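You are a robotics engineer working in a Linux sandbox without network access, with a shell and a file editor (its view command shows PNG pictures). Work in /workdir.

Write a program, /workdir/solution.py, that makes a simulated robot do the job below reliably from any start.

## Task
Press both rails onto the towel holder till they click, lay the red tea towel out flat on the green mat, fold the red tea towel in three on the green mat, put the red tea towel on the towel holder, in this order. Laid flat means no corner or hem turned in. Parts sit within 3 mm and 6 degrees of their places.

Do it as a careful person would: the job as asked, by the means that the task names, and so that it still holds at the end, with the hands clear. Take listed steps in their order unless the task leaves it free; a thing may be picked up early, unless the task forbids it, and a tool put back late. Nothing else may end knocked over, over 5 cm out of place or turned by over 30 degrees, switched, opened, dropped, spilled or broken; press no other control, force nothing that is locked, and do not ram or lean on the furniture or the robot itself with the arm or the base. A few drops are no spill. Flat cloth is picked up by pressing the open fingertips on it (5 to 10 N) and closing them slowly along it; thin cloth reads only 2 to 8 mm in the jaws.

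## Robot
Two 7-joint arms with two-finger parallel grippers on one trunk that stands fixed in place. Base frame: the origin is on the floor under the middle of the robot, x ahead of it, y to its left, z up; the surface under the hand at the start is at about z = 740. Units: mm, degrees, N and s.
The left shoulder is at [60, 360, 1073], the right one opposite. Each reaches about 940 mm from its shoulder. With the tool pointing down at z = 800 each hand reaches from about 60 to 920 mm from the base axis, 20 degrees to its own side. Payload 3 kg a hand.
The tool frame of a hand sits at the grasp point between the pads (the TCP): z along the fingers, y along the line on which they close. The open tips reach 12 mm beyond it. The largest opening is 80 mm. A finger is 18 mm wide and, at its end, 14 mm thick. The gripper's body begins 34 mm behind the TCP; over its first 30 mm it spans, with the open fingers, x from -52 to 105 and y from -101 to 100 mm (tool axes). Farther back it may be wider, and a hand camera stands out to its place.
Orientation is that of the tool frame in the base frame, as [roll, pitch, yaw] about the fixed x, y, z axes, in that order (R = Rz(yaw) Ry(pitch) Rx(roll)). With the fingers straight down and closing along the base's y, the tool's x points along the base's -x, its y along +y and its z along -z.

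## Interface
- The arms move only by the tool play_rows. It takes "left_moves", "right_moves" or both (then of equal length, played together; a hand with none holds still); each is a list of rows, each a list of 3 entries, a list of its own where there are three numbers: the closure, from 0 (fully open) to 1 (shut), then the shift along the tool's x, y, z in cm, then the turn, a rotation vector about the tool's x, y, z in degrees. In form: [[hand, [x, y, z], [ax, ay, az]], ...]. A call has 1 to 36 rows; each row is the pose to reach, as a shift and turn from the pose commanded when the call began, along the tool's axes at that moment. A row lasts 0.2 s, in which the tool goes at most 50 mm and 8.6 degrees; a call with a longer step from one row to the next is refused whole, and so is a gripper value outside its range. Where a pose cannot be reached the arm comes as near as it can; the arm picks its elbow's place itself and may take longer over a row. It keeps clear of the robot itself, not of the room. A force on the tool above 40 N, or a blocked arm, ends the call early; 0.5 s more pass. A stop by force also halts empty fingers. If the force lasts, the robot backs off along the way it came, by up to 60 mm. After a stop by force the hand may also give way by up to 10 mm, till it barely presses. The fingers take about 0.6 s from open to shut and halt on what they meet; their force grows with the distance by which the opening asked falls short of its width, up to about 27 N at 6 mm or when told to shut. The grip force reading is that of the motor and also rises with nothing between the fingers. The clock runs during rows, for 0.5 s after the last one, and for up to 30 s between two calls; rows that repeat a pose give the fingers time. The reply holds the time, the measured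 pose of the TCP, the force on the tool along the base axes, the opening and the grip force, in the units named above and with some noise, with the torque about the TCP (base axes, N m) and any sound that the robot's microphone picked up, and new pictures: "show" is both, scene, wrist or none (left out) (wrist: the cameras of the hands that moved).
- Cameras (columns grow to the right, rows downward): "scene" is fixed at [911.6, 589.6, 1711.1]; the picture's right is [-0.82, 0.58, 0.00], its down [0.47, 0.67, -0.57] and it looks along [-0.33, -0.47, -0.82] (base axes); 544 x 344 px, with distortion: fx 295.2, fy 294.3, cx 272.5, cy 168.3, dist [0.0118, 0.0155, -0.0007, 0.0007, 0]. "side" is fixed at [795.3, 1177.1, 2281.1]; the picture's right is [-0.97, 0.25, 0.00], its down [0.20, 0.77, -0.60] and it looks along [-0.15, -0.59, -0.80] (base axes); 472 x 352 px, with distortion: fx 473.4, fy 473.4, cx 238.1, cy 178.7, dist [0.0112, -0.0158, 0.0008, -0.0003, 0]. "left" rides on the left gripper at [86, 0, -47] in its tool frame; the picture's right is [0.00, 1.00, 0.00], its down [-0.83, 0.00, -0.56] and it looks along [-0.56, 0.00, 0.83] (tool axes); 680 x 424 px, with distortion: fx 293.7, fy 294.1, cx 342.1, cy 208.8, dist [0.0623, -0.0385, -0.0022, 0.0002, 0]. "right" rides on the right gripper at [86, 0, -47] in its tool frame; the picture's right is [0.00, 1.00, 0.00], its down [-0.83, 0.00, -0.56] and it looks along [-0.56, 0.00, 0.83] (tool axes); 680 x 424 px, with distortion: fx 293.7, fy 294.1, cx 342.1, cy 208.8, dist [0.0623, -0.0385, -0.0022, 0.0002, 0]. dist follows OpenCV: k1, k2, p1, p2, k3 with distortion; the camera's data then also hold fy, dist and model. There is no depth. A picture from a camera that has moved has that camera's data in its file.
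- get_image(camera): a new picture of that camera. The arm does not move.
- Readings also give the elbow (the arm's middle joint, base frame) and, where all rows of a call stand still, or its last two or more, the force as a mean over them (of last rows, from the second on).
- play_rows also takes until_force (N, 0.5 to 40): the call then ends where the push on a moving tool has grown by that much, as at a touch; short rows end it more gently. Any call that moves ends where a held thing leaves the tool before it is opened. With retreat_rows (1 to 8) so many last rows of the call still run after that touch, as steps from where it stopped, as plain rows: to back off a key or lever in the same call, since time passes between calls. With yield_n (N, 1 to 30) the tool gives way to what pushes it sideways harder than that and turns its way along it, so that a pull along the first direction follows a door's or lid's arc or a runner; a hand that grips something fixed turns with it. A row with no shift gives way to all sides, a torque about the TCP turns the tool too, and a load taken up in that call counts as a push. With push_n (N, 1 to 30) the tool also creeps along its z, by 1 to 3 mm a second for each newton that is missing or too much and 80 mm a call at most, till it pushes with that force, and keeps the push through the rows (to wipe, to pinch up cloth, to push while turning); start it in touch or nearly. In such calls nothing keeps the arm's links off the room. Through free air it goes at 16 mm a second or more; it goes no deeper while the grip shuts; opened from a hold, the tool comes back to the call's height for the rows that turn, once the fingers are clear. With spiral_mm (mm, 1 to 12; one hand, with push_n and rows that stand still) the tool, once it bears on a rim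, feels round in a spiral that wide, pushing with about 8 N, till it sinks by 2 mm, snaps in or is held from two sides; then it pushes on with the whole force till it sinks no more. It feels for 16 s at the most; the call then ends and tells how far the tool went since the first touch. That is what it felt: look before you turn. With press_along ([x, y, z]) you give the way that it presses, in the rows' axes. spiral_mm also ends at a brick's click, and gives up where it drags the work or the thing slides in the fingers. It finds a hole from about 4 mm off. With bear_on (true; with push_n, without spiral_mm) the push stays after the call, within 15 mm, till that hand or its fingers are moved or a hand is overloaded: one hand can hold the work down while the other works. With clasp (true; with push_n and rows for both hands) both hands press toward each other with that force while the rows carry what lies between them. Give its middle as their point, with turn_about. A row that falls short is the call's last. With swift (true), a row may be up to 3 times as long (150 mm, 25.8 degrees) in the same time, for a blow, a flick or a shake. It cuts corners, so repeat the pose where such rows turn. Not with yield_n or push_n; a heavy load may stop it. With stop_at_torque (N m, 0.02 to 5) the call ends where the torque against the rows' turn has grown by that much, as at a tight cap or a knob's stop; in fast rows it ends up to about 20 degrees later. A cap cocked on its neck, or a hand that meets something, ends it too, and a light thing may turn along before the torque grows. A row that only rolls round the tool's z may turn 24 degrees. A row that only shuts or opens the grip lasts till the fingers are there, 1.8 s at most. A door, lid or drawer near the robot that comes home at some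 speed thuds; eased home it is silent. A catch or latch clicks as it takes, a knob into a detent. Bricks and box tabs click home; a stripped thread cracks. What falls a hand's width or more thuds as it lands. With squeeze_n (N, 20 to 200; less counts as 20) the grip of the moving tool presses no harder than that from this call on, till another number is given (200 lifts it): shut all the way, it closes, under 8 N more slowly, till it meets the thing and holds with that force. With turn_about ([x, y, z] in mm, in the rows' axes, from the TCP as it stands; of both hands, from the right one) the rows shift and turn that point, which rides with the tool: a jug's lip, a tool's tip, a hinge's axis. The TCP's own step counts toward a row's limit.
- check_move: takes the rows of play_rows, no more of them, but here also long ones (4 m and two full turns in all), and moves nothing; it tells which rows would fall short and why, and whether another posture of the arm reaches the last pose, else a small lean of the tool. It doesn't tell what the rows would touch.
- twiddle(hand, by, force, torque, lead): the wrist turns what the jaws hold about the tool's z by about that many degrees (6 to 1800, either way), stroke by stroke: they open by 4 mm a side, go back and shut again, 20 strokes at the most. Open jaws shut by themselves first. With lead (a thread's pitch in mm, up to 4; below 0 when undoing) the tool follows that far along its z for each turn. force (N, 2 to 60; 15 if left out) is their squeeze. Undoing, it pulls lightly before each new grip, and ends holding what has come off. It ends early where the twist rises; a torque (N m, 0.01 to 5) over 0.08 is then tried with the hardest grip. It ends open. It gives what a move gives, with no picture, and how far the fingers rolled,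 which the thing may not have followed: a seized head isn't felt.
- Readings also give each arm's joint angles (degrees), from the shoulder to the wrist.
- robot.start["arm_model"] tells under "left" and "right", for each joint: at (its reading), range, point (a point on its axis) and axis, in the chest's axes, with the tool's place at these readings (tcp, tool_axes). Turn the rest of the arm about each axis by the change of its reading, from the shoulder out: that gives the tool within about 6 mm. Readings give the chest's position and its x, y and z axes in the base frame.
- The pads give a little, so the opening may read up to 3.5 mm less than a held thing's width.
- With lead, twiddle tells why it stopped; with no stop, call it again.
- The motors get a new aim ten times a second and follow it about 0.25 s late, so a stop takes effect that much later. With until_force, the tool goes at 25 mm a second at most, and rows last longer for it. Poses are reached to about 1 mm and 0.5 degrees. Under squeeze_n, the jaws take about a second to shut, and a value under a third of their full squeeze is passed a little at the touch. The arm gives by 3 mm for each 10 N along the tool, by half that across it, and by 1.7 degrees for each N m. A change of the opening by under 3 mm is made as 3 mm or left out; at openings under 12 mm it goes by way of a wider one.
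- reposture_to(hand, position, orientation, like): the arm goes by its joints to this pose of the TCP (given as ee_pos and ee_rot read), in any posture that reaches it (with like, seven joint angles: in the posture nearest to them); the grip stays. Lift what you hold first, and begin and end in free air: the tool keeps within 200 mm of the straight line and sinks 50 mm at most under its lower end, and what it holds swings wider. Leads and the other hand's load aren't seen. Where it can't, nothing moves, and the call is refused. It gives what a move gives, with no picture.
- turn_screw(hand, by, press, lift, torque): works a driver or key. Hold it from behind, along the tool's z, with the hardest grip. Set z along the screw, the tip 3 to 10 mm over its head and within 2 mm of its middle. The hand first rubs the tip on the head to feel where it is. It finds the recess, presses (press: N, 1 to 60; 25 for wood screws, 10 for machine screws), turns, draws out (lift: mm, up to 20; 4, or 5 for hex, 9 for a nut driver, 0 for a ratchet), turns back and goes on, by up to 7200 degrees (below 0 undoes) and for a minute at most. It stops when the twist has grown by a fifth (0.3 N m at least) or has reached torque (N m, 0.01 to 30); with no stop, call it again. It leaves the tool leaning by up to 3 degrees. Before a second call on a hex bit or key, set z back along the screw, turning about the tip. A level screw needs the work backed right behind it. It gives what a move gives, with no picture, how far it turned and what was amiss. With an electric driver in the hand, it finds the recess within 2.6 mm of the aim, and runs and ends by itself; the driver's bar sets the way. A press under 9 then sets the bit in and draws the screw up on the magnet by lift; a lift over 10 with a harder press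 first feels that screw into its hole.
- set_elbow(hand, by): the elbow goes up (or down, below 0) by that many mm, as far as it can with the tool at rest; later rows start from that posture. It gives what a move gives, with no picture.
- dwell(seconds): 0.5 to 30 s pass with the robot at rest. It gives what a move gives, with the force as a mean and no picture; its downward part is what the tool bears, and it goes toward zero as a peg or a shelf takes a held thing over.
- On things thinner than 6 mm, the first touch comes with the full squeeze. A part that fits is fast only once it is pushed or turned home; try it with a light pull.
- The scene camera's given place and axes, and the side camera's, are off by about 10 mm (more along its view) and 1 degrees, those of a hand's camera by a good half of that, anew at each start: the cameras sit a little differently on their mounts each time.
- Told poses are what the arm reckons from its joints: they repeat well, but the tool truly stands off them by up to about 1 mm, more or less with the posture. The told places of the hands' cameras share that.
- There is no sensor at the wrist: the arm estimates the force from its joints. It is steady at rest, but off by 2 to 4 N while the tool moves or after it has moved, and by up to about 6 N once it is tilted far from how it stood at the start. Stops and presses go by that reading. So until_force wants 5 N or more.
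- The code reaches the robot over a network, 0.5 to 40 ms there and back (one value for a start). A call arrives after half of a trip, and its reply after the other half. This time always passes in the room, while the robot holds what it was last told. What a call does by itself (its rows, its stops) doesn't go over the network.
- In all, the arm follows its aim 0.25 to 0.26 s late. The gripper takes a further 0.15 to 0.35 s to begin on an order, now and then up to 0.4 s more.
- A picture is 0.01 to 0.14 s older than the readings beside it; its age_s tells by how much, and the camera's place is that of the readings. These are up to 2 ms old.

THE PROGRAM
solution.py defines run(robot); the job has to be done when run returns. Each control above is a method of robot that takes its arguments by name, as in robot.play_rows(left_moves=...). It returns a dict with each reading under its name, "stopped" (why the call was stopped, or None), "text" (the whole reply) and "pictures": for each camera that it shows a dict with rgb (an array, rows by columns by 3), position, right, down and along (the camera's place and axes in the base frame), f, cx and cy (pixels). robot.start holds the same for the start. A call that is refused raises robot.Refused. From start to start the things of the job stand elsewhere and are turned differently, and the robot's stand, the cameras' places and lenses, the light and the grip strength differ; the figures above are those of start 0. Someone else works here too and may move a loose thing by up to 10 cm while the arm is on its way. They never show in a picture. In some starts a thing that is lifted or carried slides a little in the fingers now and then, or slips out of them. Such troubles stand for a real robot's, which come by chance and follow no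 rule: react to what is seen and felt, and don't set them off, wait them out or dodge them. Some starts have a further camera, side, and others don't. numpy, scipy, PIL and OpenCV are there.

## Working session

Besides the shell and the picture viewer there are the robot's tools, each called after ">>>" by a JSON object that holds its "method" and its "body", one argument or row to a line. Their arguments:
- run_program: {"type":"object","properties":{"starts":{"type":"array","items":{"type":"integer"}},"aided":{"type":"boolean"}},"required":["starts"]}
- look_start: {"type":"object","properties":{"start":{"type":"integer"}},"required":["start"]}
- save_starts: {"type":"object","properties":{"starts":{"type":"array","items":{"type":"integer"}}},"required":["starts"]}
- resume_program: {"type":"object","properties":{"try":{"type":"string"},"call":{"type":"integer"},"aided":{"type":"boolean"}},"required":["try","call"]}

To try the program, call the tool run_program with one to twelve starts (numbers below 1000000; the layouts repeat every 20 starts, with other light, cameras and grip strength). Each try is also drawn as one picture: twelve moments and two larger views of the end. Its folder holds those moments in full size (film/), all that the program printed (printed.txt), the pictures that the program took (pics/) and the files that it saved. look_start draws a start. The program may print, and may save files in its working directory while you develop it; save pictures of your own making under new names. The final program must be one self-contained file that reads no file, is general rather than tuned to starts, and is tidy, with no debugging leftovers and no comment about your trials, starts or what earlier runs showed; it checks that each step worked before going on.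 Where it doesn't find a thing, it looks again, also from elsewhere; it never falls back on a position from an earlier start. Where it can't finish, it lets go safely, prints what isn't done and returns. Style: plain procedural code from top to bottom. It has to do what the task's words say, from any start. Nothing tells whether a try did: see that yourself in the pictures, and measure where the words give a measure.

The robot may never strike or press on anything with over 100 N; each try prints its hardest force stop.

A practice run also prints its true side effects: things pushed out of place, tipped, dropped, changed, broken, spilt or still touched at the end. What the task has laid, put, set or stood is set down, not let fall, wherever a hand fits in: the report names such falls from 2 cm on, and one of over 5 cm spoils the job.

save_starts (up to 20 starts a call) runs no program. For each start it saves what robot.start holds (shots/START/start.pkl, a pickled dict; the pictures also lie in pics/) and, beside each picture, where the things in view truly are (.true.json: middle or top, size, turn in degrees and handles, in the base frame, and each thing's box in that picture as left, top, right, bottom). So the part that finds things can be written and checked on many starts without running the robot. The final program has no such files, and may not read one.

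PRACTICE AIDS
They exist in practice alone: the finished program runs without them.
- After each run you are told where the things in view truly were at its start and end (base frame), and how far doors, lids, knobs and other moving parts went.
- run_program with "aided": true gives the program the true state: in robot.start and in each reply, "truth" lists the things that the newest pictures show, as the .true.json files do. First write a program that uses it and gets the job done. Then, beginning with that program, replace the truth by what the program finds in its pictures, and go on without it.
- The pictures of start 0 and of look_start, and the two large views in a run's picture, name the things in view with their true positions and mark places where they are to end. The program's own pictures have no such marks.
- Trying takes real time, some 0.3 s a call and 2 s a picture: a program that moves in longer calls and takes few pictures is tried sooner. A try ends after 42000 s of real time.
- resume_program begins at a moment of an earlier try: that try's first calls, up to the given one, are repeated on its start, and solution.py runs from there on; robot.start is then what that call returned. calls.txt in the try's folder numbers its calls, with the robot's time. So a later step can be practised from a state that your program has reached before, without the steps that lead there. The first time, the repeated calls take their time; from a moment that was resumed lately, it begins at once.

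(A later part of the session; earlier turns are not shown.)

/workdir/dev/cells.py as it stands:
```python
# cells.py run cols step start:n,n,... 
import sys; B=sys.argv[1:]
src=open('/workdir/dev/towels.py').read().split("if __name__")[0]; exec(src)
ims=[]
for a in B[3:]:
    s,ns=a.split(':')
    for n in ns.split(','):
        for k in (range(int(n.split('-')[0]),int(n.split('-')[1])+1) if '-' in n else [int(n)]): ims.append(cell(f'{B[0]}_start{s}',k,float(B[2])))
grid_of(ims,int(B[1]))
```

>>> {"method": "run_program", "body": {
  "starts": [80,81,82,83,84,86,88,89,90,93,94,99],
  "aided": true
}}

```text
start 80: the program ran to its end; ended at 596 s after 272 calls; force stops 1, the hardest at 40 N; side effects: none; picture: runs/054_start80/film.png
truly, at the start (base frame, mm): towel holder middle [476.0, -335.0, 754.0], turned 130.0 degrees; side rail middle [453.0, -307.0, 778.0], turned 130.0 degrees; side rail middle [499.0, -363.0, 778.0], turned 130.0 degrees; red tea towel middle [442.0, 367.0, 762.0], its own corners [[473.0, 348.0, 741.0], [506.0, 261.0, 742.0], [362.0, 409.0, 741.0], [508.0, 469.0, 742.0]], 21% lying open; green mat top [470.0, -5.0, 740.0], turned -90.0 degrees; towel holder top [476.0, -335.0, 754.0], turned 130.0 degrees
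truly, at the end (base frame, mm): towel holder middle [489.0, -439.0, 754.0], turned 134.0 degrees; side rail middle [420.0, -367.0, 778.0], turned 134.0 degrees; side rail middle [559.0, -511.0, 778.0], turned 134.0 degrees; red tea towel middle [633.0, -24.0, 744.0], its own corners [[739.0, -164.0, 741.0], [566.0, -204.0, 741.0], [491.0, 184.0, 741.0], [749.0, 185.0, 741.0]], 78% lying open; green mat top [470.0, -5.0, 740.0], turned -90.0 degrees; towel holder top [489.0, -439.0, 754.0], turned 134.0 degrees
uch, axes) in poses.items()})
  File "solution.py", line 220, in travel
    if not play(robot, {hand: poses[:36] for hand, poses in rows.items()}, **named):
           ~~~~^^^^^^^^^^^^^^^^^^^^^^^^^^^^^^^^^^^^^^^^^^^^^^^^^^^^^^^^^^^^^^^^^^^^
  File "solution.py", line 1561, in play
    if _tm.time() - _D['t0'] > LIMIT: raise Late()
                                      ^^^^^^^^^^^^
<run_path>.Late

start 81: the program ran to its end; ended at 271 s after 120 calls; force stops 0; side effects: none; picture: runs/054_start81/film.png
truly, at the start (base frame, mm): towel holder middle [644.0, -203.0, 754.0], turned -129.0 degrees; side rail middle [621.0, -231.0, 778.0], turned -129.0 degrees; side rail middle [666.0, -175.0, 778.0], turned -129.0 degrees; red tea towel middle [497.0, 426.0, 763.0], its own corners [[532.0, 392.0, 741.0], [559.0, 303.0, 766.0], [416.0, 449.0, 741.0], [535.0, 562.0, 741.0]], 25% lying open; green mat top [620.0, 45.0, 740.0], turned -90.0 degrees; towel holder top [644.0, -203.0, 754.0], turned -129.0 degrees
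truly, at the end (base frame, mm): towel holder middle [650.0, -221.0, 754.0], turned -134.0 degrees; side rail middle [581.0, -292.0, 778.0], turned -134.0 degrees; side rail middle [720.0, -149.0, 778.0], turned -134.0 degrees; red tea towel middle [633.0, -220.0, 764.0], its own corners [[631.0, -96.0, 755.0], [744.0, -291.0, 755.0], [674.0, -354.0, 769.0], [513.0, -150.0, 760.0]], 31% lying open; green mat top [620.0, 45.0, 740.0], turned -90.0 degrees; towel holder top [650.0, -221.0, 754.0], turned -134.0 degrees
Done: both rails clicked on, the towel folded in three and on the holder.

start 82: the program ran to its end; ended at 629 s after 268 calls; force stops 0; side effects: th towel is still touched; picture: runs/054_start82/film.png
truly, at the start (base frame, mm): towel holder middle [544.0, -363.0, 754.0], turned 1.0 degrees; side rail middle [580.0, -363.0, 778.0], turned 1.0 degrees; side rail middle [508.0, -364.0, 778.0], turned 1.0 degrees; red tea towel middle [531.0, 268.0, 763.0], its own corners [[555.0, 244.0, 741.0], [613.0, 170.0, 765.0], [433.0, 248.0, 741.0], [554.0, 396.0, 741.0]], 23% lying open; green mat top [570.0, -55.0, 740.0], turned -90.0 degrees; towel holder top [544.0, -363.0, 754.0], turned 1.0 degrees
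truly, at the end (base frame, mm): towel holder middle [515.0, -505.0, 754.0], turned 4.0 degrees; side rail middle [615.0, -498.0, 778.0], turned 4.0 degrees; side rail middle [415.0, -512.0, 778.0], turned 4.0 degrees; red tea towel middle [480.0, -77.0, 749.0], its own corners [[442.0, -216.0, 745.0], [493.0, -197.0, 766.0], [611.0, 108.0, 741.0], [425.0, 86.0, 763.0]], 46% lying open; green mat top [570.0, -55.0, 740.0], turned -90.0 degrees; towel holder top [515.0, -505.0, 754.0], turned 4.0 degrees
^^^^^^^^^^^^^^^^^^^^^^^^^^^^^
  File "solution.py", line 220, in travel
    if not play(robot, {hand: poses[:36] for hand, poses in rows.items()}, **named):
           ~~~~^^^^^^^^^^^^^^^^^^^^^^^^^^^^^^^^^^^^^^^^^^^^^^^^^^^^^^^^^^^^^^^^^^^^
  File "solution.py", line 1561, in play
    if _tm.time() - _D['t0'] > LIMIT: raise Late()
                                      ^^^^^^^^^^^^
<run_path>.Late

start 83: the program ran to its end; ended at 551 s after 245 calls; force stops 0; side effects: th towel is still touched; picture: runs/054_start83/film.png
truly, at the start (base frame, mm): towel holder middle [451.0, -245.0, 754.0], turned -96.0 degrees; side rail middle [448.0, -280.0, 778.0], turned -96.0 degrees; side rail middle [455.0, -209.0, 778.0], turned -96.0 degrees; red tea towel middle [369.0, 459.0, 761.0], its own corners [[396.0, 440.0, 741.0], [440.0, 370.0, 763.0], [303.0, 479.0, 786.0], [434.0, 582.0, 741.0]], 22% lying open; green mat top [470.0, 45.0, 740.0], turned -90.0 degrees; towel holder top [451.0, -245.0, 754.0], turned -96.0 degrees
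truly, at the end (base frame, mm): towel holder middle [540.0, -415.0, 754.0], turned -99.0 degrees; side rail middle [524.0, -514.0, 778.0], turned -100.0 degrees; side rail middle [556.0, -316.0, 778.0], turned -99.0 degrees; red tea towel middle [458.0, 300.0, 751.0], its own corners [[487.0, 77.0, 745.0], [344.0, 160.0, 741.0], [488.0, 471.0, 762.0], [512.0, 292.0, 744.0]], 40% lying open; green mat top [470.0, 45.0, 740.0], turned -90.0 degrees; towel holder top [540.0, -415.0, 754.0], turned -99.0 degrees
uch, axes) in poses.items()})
  File "solution.py", line 220, in travel
    if not play(robot, {hand: poses[:36] for hand, poses in rows.items()}, **named):
           ~~~~^^^^^^^^^^^^^^^^^^^^^^^^^^^^^^^^^^^^^^^^^^^^^^^^^^^^^^^^^^^^^^^^^^^^
  File "solution.py", line 1561, in play
    if _tm.time() - _D['t0'] > LIMIT: raise Late()
                                      ^^^^^^^^^^^^
<run_path>.Late

start 84: the program ran to its end; ended at 612 s after 298 calls; force stops 4, the hardest at 55 N; side effects: th towel is still touched; picture: runs/054_start84/film.png
truly, at the start (base frame, mm): towel holder middle [503.0, -437.0, 754.0], turned 73.0 degrees; side rail middle [514.0, -403.0, 778.0], turned 73.0 degrees; side rail middle [492.0, -471.0, 778.0], turned 73.0 degrees; red tea towel middle [451.0, 271.0, 762.0], its own corners [[490.0, 251.0, 741.0], [549.0, 195.0, 766.0], [346.0, 327.0, 741.0], [422.0, 402.0, 741.0]], 25% lying open; green mat top [470.0, -105.0, 740.0], turned -90.0 degrees; towel holder top [503.0, -437.0, 754.0], turned 73.0 degrees
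truly, at the end (base frame, mm): towel holder middle [545.0, -570.0, 754.0], turned 70.0 degrees; side rail middle [580.0, -477.0, 778.0], turned 70.0 degrees; side rail middle [511.0, -664.0, 778.0], turned 70.0 degrees; red tea towel middle [534.0, -85.0, 746.0], its own corners [[675.0, -269.0, 741.0], [466.0, -306.0, 754.0], [453.0, 119.0, 746.0], [578.0, 126.0, 741.0]], 72% lying open; green mat top [470.0, -105.0, 740.0], turned -90.0 degrees; towel holder top [545.0, -570.0, 754.0], turned 70.0 degrees
^^^^^^^^^^^^^^^^^^^^^^^^^^^^^
  File "solution.py", line 220, in travel
    if not play(robot, {hand: poses[:36] for hand, poses in rows.items()}, **named):
           ~~~~^^^^^^^^^^^^^^^^^^^^^^^^^^^^^^^^^^^^^^^^^^^^^^^^^^^^^^^^^^^^^^^^^^^^
  File "solution.py", line 1561, in play
    if _tm.time() - _D['t0'] > LIMIT: raise Late()
                                      ^^^^^^^^^^^^
<run_path>.Late

start 86: the program ran to its end; ended at 602 s after 256 calls; force stops 0; side effects: th towel is still touched; picture: runs/054_start86/film.png
truly, at the start (base frame, mm): towel holder middle [618.0, -375.0, 754.0], turned 7.0 degrees; side rail middle [654.0, -371.0, 778.0], turned 7.0 degrees; side rail middle [583.0, -379.0, 778.0], turned 7.0 degrees; red tea towel middle [620.0, 274.0, 760.0], its own corners [[651.0, 248.0, 741.0], [679.0, 159.0, 764.0], [537.0, 316.0, 742.0], [695.0, 393.0, 741.0]], 23% lying open; green mat top [620.0, -105.0, 740.0], turned -90.0 degrees; towel holder top [618.0, -375.0, 754.0], turned 7.0 degrees
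truly, at the end (base frame, mm): towel holder middle [569.0, -556.0, 754.0], turned 8.0 degrees; side rail middle [668.0, -542.0, 778.0], turned 8.0 degrees; side rail middle [470.0, -569.0, 778.0], turned 8.0 degrees; red tea towel middle [710.0, -107.0, 762.0], its own corners [[704.0, 131.0, 761.0], [668.0, 8.0, 747.0], [718.0, -342.0, 768.0], [593.0, -228.0, 741.0]], 41% lying open; green mat top [620.0, -105.0, 740.0], turned -90.0 degrees; towel holder top [569.0, -556.0, 754.0], turned 8.0 degrees
^^^^^^^^^^^^^^^^^^^^^^^^^^^^^
  File "solution.py", line 220, in travel
    if not play(robot, {hand: poses[:36] for hand, poses in rows.items()}, **named):
           ~~~~^^^^^^^^^^^^^^^^^^^^^^^^^^^^^^^^^^^^^^^^^^^^^^^^^^^^^^^^^^^^^^^^^^^^
  File "solution.py", line 1561, in play
    if _tm.time() - _D['t0'] > LIMIT: raise Late()
                                      ^^^^^^^^^^^^
<run_path>.Late

start 88: the program ran to its end; ended at 530 s after 225 calls; force stops 0; side effects: th towel is still touched; picture: runs/054_start88/film.png
truly, at the start (base frame, mm): towel holder middle [601.0, -382.0, 754.0], turned 84.0 degrees; side rail middle [605.0, -346.0, 778.0], turned 84.0 degrees; side rail middle [598.0, -418.0, 778.0], turned 84.0 degrees; red tea towel middle [568.0, 256.0, 762.0], its own corners [[596.0, 232.0, 741.0], [625.0, 152.0, 771.0], [448.0, 333.0, 742.0], [634.0, 378.0, 747.0]], 24% lying open; green mat top [620.0, -105.0, 740.0], turned -90.0 degrees; towel holder top [601.0, -382.0, 754.0], turned 84.0 degrees
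truly, at the end (base frame, mm): towel holder middle [705.0, -564.0, 754.0], turned 81.0 degrees; side rail middle [719.0, -466.0, 778.0], turned 81.0 degrees; side rail middle [690.0, -663.0, 778.0], turned 81.0 degrees; red tea towel middle [761.0, -97.0, 749.0], its own corners [[798.0, 137.0, 741.0], [776.0, 96.0, 785.0], [775.0, -332.0, 741.0], [698.0, -257.0, 758.0]], 37% lying open; green mat top [620.0, -105.0, 740.0], turned -90.0 degrees; towel holder top [705.0, -564.0, 754.0], turned 81.0 degrees
^^^^^^^^^^^^^^^^^^^^^^^^^^^^^
  File "solution.py", line 220, in travel
    if not play(robot, {hand: poses[:36] for hand, poses in rows.items()}, **named):
           ~~~~^^^^^^^^^^^^^^^^^^^^^^^^^^^^^^^^^^^^^^^^^^^^^^^^^^^^^^^^^^^^^^^^^^^^
  File "solution.py", line 1561, in play
    if _tm.time() - _D['t0'] > LIMIT: raise Late()
                                      ^^^^^^^^^^^^
<run_path>.Late

start 89: the program ran to its end; ended at 530 s after 220 calls; force stops 0; side effects: none; picture: runs/054_start89/film.png
truly, at the start (base frame, mm): towel holder middle [501.0, -381.0, 754.0], turned 109.0 degrees; side rail middle [489.0, -347.0, 778.0], turned 109.0 degrees; side rail middle [512.0, -415.0, 778.0], turned 109.0 degrees; red tea towel middle [413.0, 270.0, 761.0], its own corners [[447.0, 247.0, 741.0], [498.0, 170.0, 763.0], [280.0, 293.0, 743.0], [431.0, 401.0, 741.0]], 25% lying open; green mat top [470.0, -105.0, 740.0], turned -90.0 degrees; towel holder top [501.0, -381.0, 754.0], turned 109.0 degrees
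truly, at the end (base frame, mm): towel holder middle [509.0, -380.0, 754.0], turned 118.0 degrees; side rail middle [462.0, -291.0, 778.0], turned 118.0 degrees; side rail middle [556.0, -468.0, 778.0], turned 118.0 degrees; red tea towel middle [539.0, -368.0, 760.0], its own corners [[601.0, -257.0, 770.0], [395.0, -367.0, 755.0], [459.0, -494.0, 757.0], [679.0, -351.0, 761.0]], 31% lying open; green mat top [470.0, -105.0, 740.0], turned -90.0 degrees; towel holder top [509.0, -380.0, 754.0], turned 118.0 degrees
Done: both rails clicked on, the towel folded in three and on the holder.

start 90: the program ran to its end; ended at 563 s after 256 calls; force stops 0; side effects: th towel is still touched; picture: runs/054_start90/film.png
truly, at the start (base frame, mm): towel holder middle [537.0, -440.0, 754.0], turned -147.0 degrees; side rail middle [507.0, -460.0, 778.0], turned -147.0 degrees; side rail middle [567.0, -421.0, 778.0], turned -147.0 degrees; red tea towel middle [449.0, 265.0, 762.0], its own corners [[494.0, 266.0, 741.0], [554.0, 182.0, 776.0], [328.0, 277.0, 745.0], [466.0, 401.0, 757.0]], 24% lying open; green mat top [520.0, -55.0, 740.0], turned -90.0 degrees; towel holder top [537.0, -440.0, 754.0], turned -147.0 degrees
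truly, at the end (base frame, mm): towel holder middle [516.0, -483.0, 754.0], turned -150.0 degrees; side rail middle [429.0, -533.0, 778.0], turned -150.0 degrees; side rail middle [603.0, -434.0, 778.0], turned -150.0 degrees; red tea towel middle [711.0, -79.0, 941.0], its own corners [[709.0, 119.0, 784.0], [703.0, 117.0, 991.0], [707.0, -302.0, 1007.0], [651.0, -200.0, 891.0]], 17% lying open; green mat top [520.0, -55.0, 740.0], turned -90.0 degrees; towel holder top [516.0, -483.0, 754.0], turned -150.0 degrees
^^^^^^^^^^^^^^^^^^^^^^^^^^^^^
  File "solution.py", line 220, in travel
    if not play(robot, {hand: poses[:36] for hand, poses in rows.items()}, **named):
           ~~~~^^^^^^^^^^^^^^^^^^^^^^^^^^^^^^^^^^^^^^^^^^^^^^^^^^^^^^^^^^^^^^^^^^^^
  File "solution.py", line 1561, in play
    if _tm.time() - _D['t0'] > LIMIT: raise Late()
                                      ^^^^^^^^^^^^
<run_path>.Late

start 93: the program ran to its end; ended at 320 s after 140 calls; force stops 0; side effects: none; picture: runs/054_start93/film.png
truly, at the start (base frame, mm): towel holder middle [524.0, -316.0, 754.0], turned -15.0 degrees; side rail middle [559.0, -325.0, 778.0], turned -15.0 degrees; side rail middle [489.0, -307.0, 778.0], turned -15.0 degrees; red tea towel middle [456.0, 335.0, 761.0], its own corners [[495.0, 308.0, 742.0], [518.0, 218.0, 765.0], [355.0, 441.0, 742.0], [490.0, 457.0, 742.0]], 27% lying open; green mat top [520.0, -5.0, 740.0], turned -90.0 degrees; towel holder top [524.0, -316.0, 754.0], turned -15.0 degrees
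truly, at the end (base frame, mm): towel holder middle [517.0, -316.0, 754.0], turned -8.0 degrees; side rail middle [616.0, -331.0, 778.0], turned -8.0 degrees; side rail middle [418.0, -301.0, 778.0], turned -9.0 degrees; red tea towel middle [516.0, -299.0, 761.0], its own corners [[423.0, -419.0, 758.0], [479.0, -166.0, 768.0], [585.0, -184.0, 755.0], [558.0, -406.0, 755.0]], 31% lying open; green mat top [520.0, -5.0, 740.0], turned -90.0 degrees; towel holder top [517.0, -316.0, 754.0], turned -8.0 degrees
Done: both rails clicked on, the towel folded in three and on the holder.

start 94: the program ran to its end; ended at 632 s after 274 calls; force stops 0; side effects: th towel is still touched; picture: runs/054_start94/film.png
truly, at the start (base frame, mm): towel holder middle [693.0, -397.0, 754.0], turned -107.0 degrees; side rail middle [682.0, -431.0, 778.0], turned -107.0 degrees; side rail middle [703.0, -362.0, 778.0], turned -107.0 degrees; red tea towel middle [539.0, 270.0, 762.0], its own corners [[580.0, 258.0, 742.0], [608.0, 164.0, 769.0], [432.0, 311.0, 743.0], [599.0, 388.0, 751.0]], 24% lying open; green mat top [620.0, -105.0, 740.0], turned -90.0 degrees; towel holder top [693.0, -397.0, 754.0], turned -107.0 degrees
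truly, at the end (base frame, mm): towel holder middle [724.0, -570.0, 754.0], turned -108.0 degrees; side rail middle [693.0, -665.0, 778.0], turned -108.0 degrees; side rail middle [756.0, -475.0, 778.0], turned -108.0 degrees; red tea towel middle [525.0, -100.0, 749.0], its own corners [[482.0, -315.0, 804.0], [618.0, -186.0, 767.0], [625.0, 121.0, 749.0], [451.0, 71.0, 753.0]], 51% lying open; green mat top [620.0, -105.0, 740.0], turned -90.0 degrees; towel holder top [724.0, -570.0, 754.0], turned -108.0 degrees
^^^^^^
  File "solution.py", line 235, in let_go
    play(robot, {hand: [(position, axes, opening)] for hand, (position, axes) in here.items()})
    ~~~~^^^^^^^^^^^^^^^^^^^^^^^^^^^^^^^^^^^^^^^^^^^^^^^^^^^^^^^^^^^^^^^^^^^^^^^^^^^^^^^^^^^^^^^
  File "solution.py", line 1561, in play
    if _tm.time() - _D['t0'] > LIMIT: raise Late()
                                      ^^^^^^^^^^^^
<run_path>.Late

start 99: the program ran to its end; ended at 561 s after 243 calls; force stops 0; side effects: th towel is still touched; picture: runs/054_start99/film.png
truly, at the start (base frame, mm): towel holder middle [687.0, -463.0, 754.0], turned -62.0 degrees; side rail middle [704.0, -495.0, 778.0], turned -62.0 degrees; side rail middle [670.0, -432.0, 778.0], turned -62.0 degrees; red tea towel middle [553.0, 328.0, 761.0], its own corners [[588.0, 309.0, 741.0], [636.0, 234.0, 742.0], [432.0, 404.0, 743.0], [603.0, 430.0, 752.0]], 25% lying open; green mat top [570.0, -55.0, 740.0], turned -90.0 degrees; towel holder top [687.0, -463.0, 754.0], turned -62.0 degrees
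truly, at the end (base frame, mm): towel holder middle [687.0, -500.0, 754.0], turned -58.0 degrees; side rail middle [740.0, -585.0, 778.0], turned -58.0 degrees; side rail middle [634.0, -415.0, 778.0], turned -58.0 degrees; red tea towel middle [528.0, 222.0, 749.0], its own corners [[457.0, -16.0, 741.0], [636.0, 84.0, 741.0], [571.0, 418.0, 762.0], [521.0, 312.0, 741.0]], 60% lying open; green mat top [570.0, -55.0, 740.0], turned -90.0 degrees; towel holder top [687.0, -500.0, 754.0], turned -58.0 degrees
uch, axes) in poses.items()})
  File "solution.py", line 220, in travel
    if not play(robot, {hand: poses[:36] for hand, poses in rows.items()}, **named):
           ~~~~^^^^^^^^^^^^^^^^^^^^^^^^^^^^^^^^^^^^^^^^^^^^^^^^^^^^^^^^^^^^^^^^^^^^
  File "solution.py", line 1561, in play
    if _tm.time() - _D['t0'] > LIMIT: raise Late()
                                      ^^^^^^^^^^^^
<run_path>.Late
```

```bash
cd /workdir; python3 dev/story.py 054
```

```text
054_start80 STOP59 MOVE@430 [14:.21] O t T t L [16:.51] F< L [20:.5] F+ L [24:.37] O t T t L [26:.57] F< L [30:.67] D [31:.94] F+ L [34:.8] D [35:.99] D [36:.0] FOLD@4234 [37:.43] [38:.43] O p! p! t T t L [42:.57] F< L [46:.71] F+ L [49:.78]

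054_start81 MOVE@210 [14:.25] O t T t L [16:.56] F< L [20:.79] D [21:.98] FOLD@1647 [22:.35] MOVE@2088 [24:.35] CARRY [26:.31]

054_start82 MOVE@208 [14:.23] O t T t L [16:.52] F< L [20:.83] D [21:.89] F+ L [24:.66] D [25:.69] D [26:.68] F< L [29:.78] D [30:.0] FOLD@2849 [31:.36] MOVE@3323 [34:.36] CARRY [36:.33] [37:.33] O t T [38:.17] MOVE@4105 [42:.17] O STOP211 t T t L [44:.33] O t T t L [46:.4] F< L [50:.5]

054_start83 MOVE@203 [14:.22] O t! [16:.22] O t! [18:.22] O t! [20:.22] O t! [22:.22] O t! [24:.22] O t T t L [26:.35] p! [27:.35] STOP98 p! [28:.36] O p! t T p! t L! [33:.19] O t T t L [35:.31] O t T t L [37:.48] F< L [41:.43] O t T t L [44:.4] F< L [48:.34] O t T

054_start84 MOVE@230 [14:.25] O t T t L [16:.43] F< L [20:.33] F+ L [23:.43] O t T t L [26:.39] F< L [30:.29] O STOP137 p! STOP140 STOP142 p! STOP145 p! t! [35:.29] O t T t L [38:.37] F< L [42:.38] O p! p! p! t! [47:.38] O t T t L [49:.52] F< L [52:.61] F+ L [55:.76] F< L [59:.71] D [60:.82] D [61:.75]

054_start86 MOVE@212 [16:.23] O t T t L [18:.51] F< L [22:.5] F< L [26:.38] O p! t T t L [29:.55] O t T t L [31:.44] F< L [35:.51] F+ L [38:.45] O t T t L [41:.39] F< L [45:.42] F+ L [48:.36] O t T t

054_start88 MOVE@230 [14:.24] O t T t L [16:.54] F< L [20:.55] STOP88 F+ L [23:.49] O t T t L [26:.42] O t T t L [28:.45] O t T t L! [31:.21] O t T t L [33:.37] O STOP190 t T t L [35:.34] O t T t L

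054_start89 MOVE@202 [21:.25] O t T t L [23:.39] O t T t L [25:.56] F< L [28:.71] D [29:.71] D [30:.72] F+ L [33:.83] D [34:.97] D [35:.99] FOLD@3764 [36:.35] MOVE@4087 [39:.35] CARRY [40:.32] CARRY [42:.31]

054_start90 MOVE@205 [13:.24] O t T p! p! p! t! [19:.25] O t T t L [21:.55] F< L [25:.63] O t T t L [27:.33] O t T t L [30:.31] O t T p! p! p! t! [36:.22] O t T t L [38:.54] F< L [42:.56] F+ L [46:.43] O t T t L [48:.58] F<

054_start93 MOVE@202 [14:.27] O t T t L [16:.51] F< L [20:.7] F+ L [23:.65] D [24:.96] D [25:.97] FOLD@2246 [26:.36] MOVE@2664 [28:.36] CARRY [30:.31]

054_start94 STOP17 MOVE@268 [17:.24] O t T t L [19:.51] F< L [23:.4] O STOP98 p! p! p! t! [28:.4] O t T t L [31:.55] O t T STOP149 t L [33:.62] F< L [37:.5] F< L [41:.38] O t T t L [43:.5] F< L [47:.56] F+ L [51:.39] O t T t L [53:.55] F< L

054_start99 MOVE@240 [14:.25] O t T t L [16:.27] F< L! [20:.3] O t T [21:.25] O t T t L [23:.34] O t T t L [25:.48] F< L [29:.55] O t T t L [32:.46] F< L [36:.44] O p! t T t L [39:.42] F< L [43:.32] O t T
```

```bash
cd /workdir; python3 dev/cells.py 054 6 2.2 80:16,20,24,26,30,31 81:16,20 82:16,20 93:16,20 84:16,20,23,26,30,49 86:18,22,26,29,31,35 88:16,20,23,26,28,33 94:19,23,31,33,37,41
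```

```text
(no output)
```

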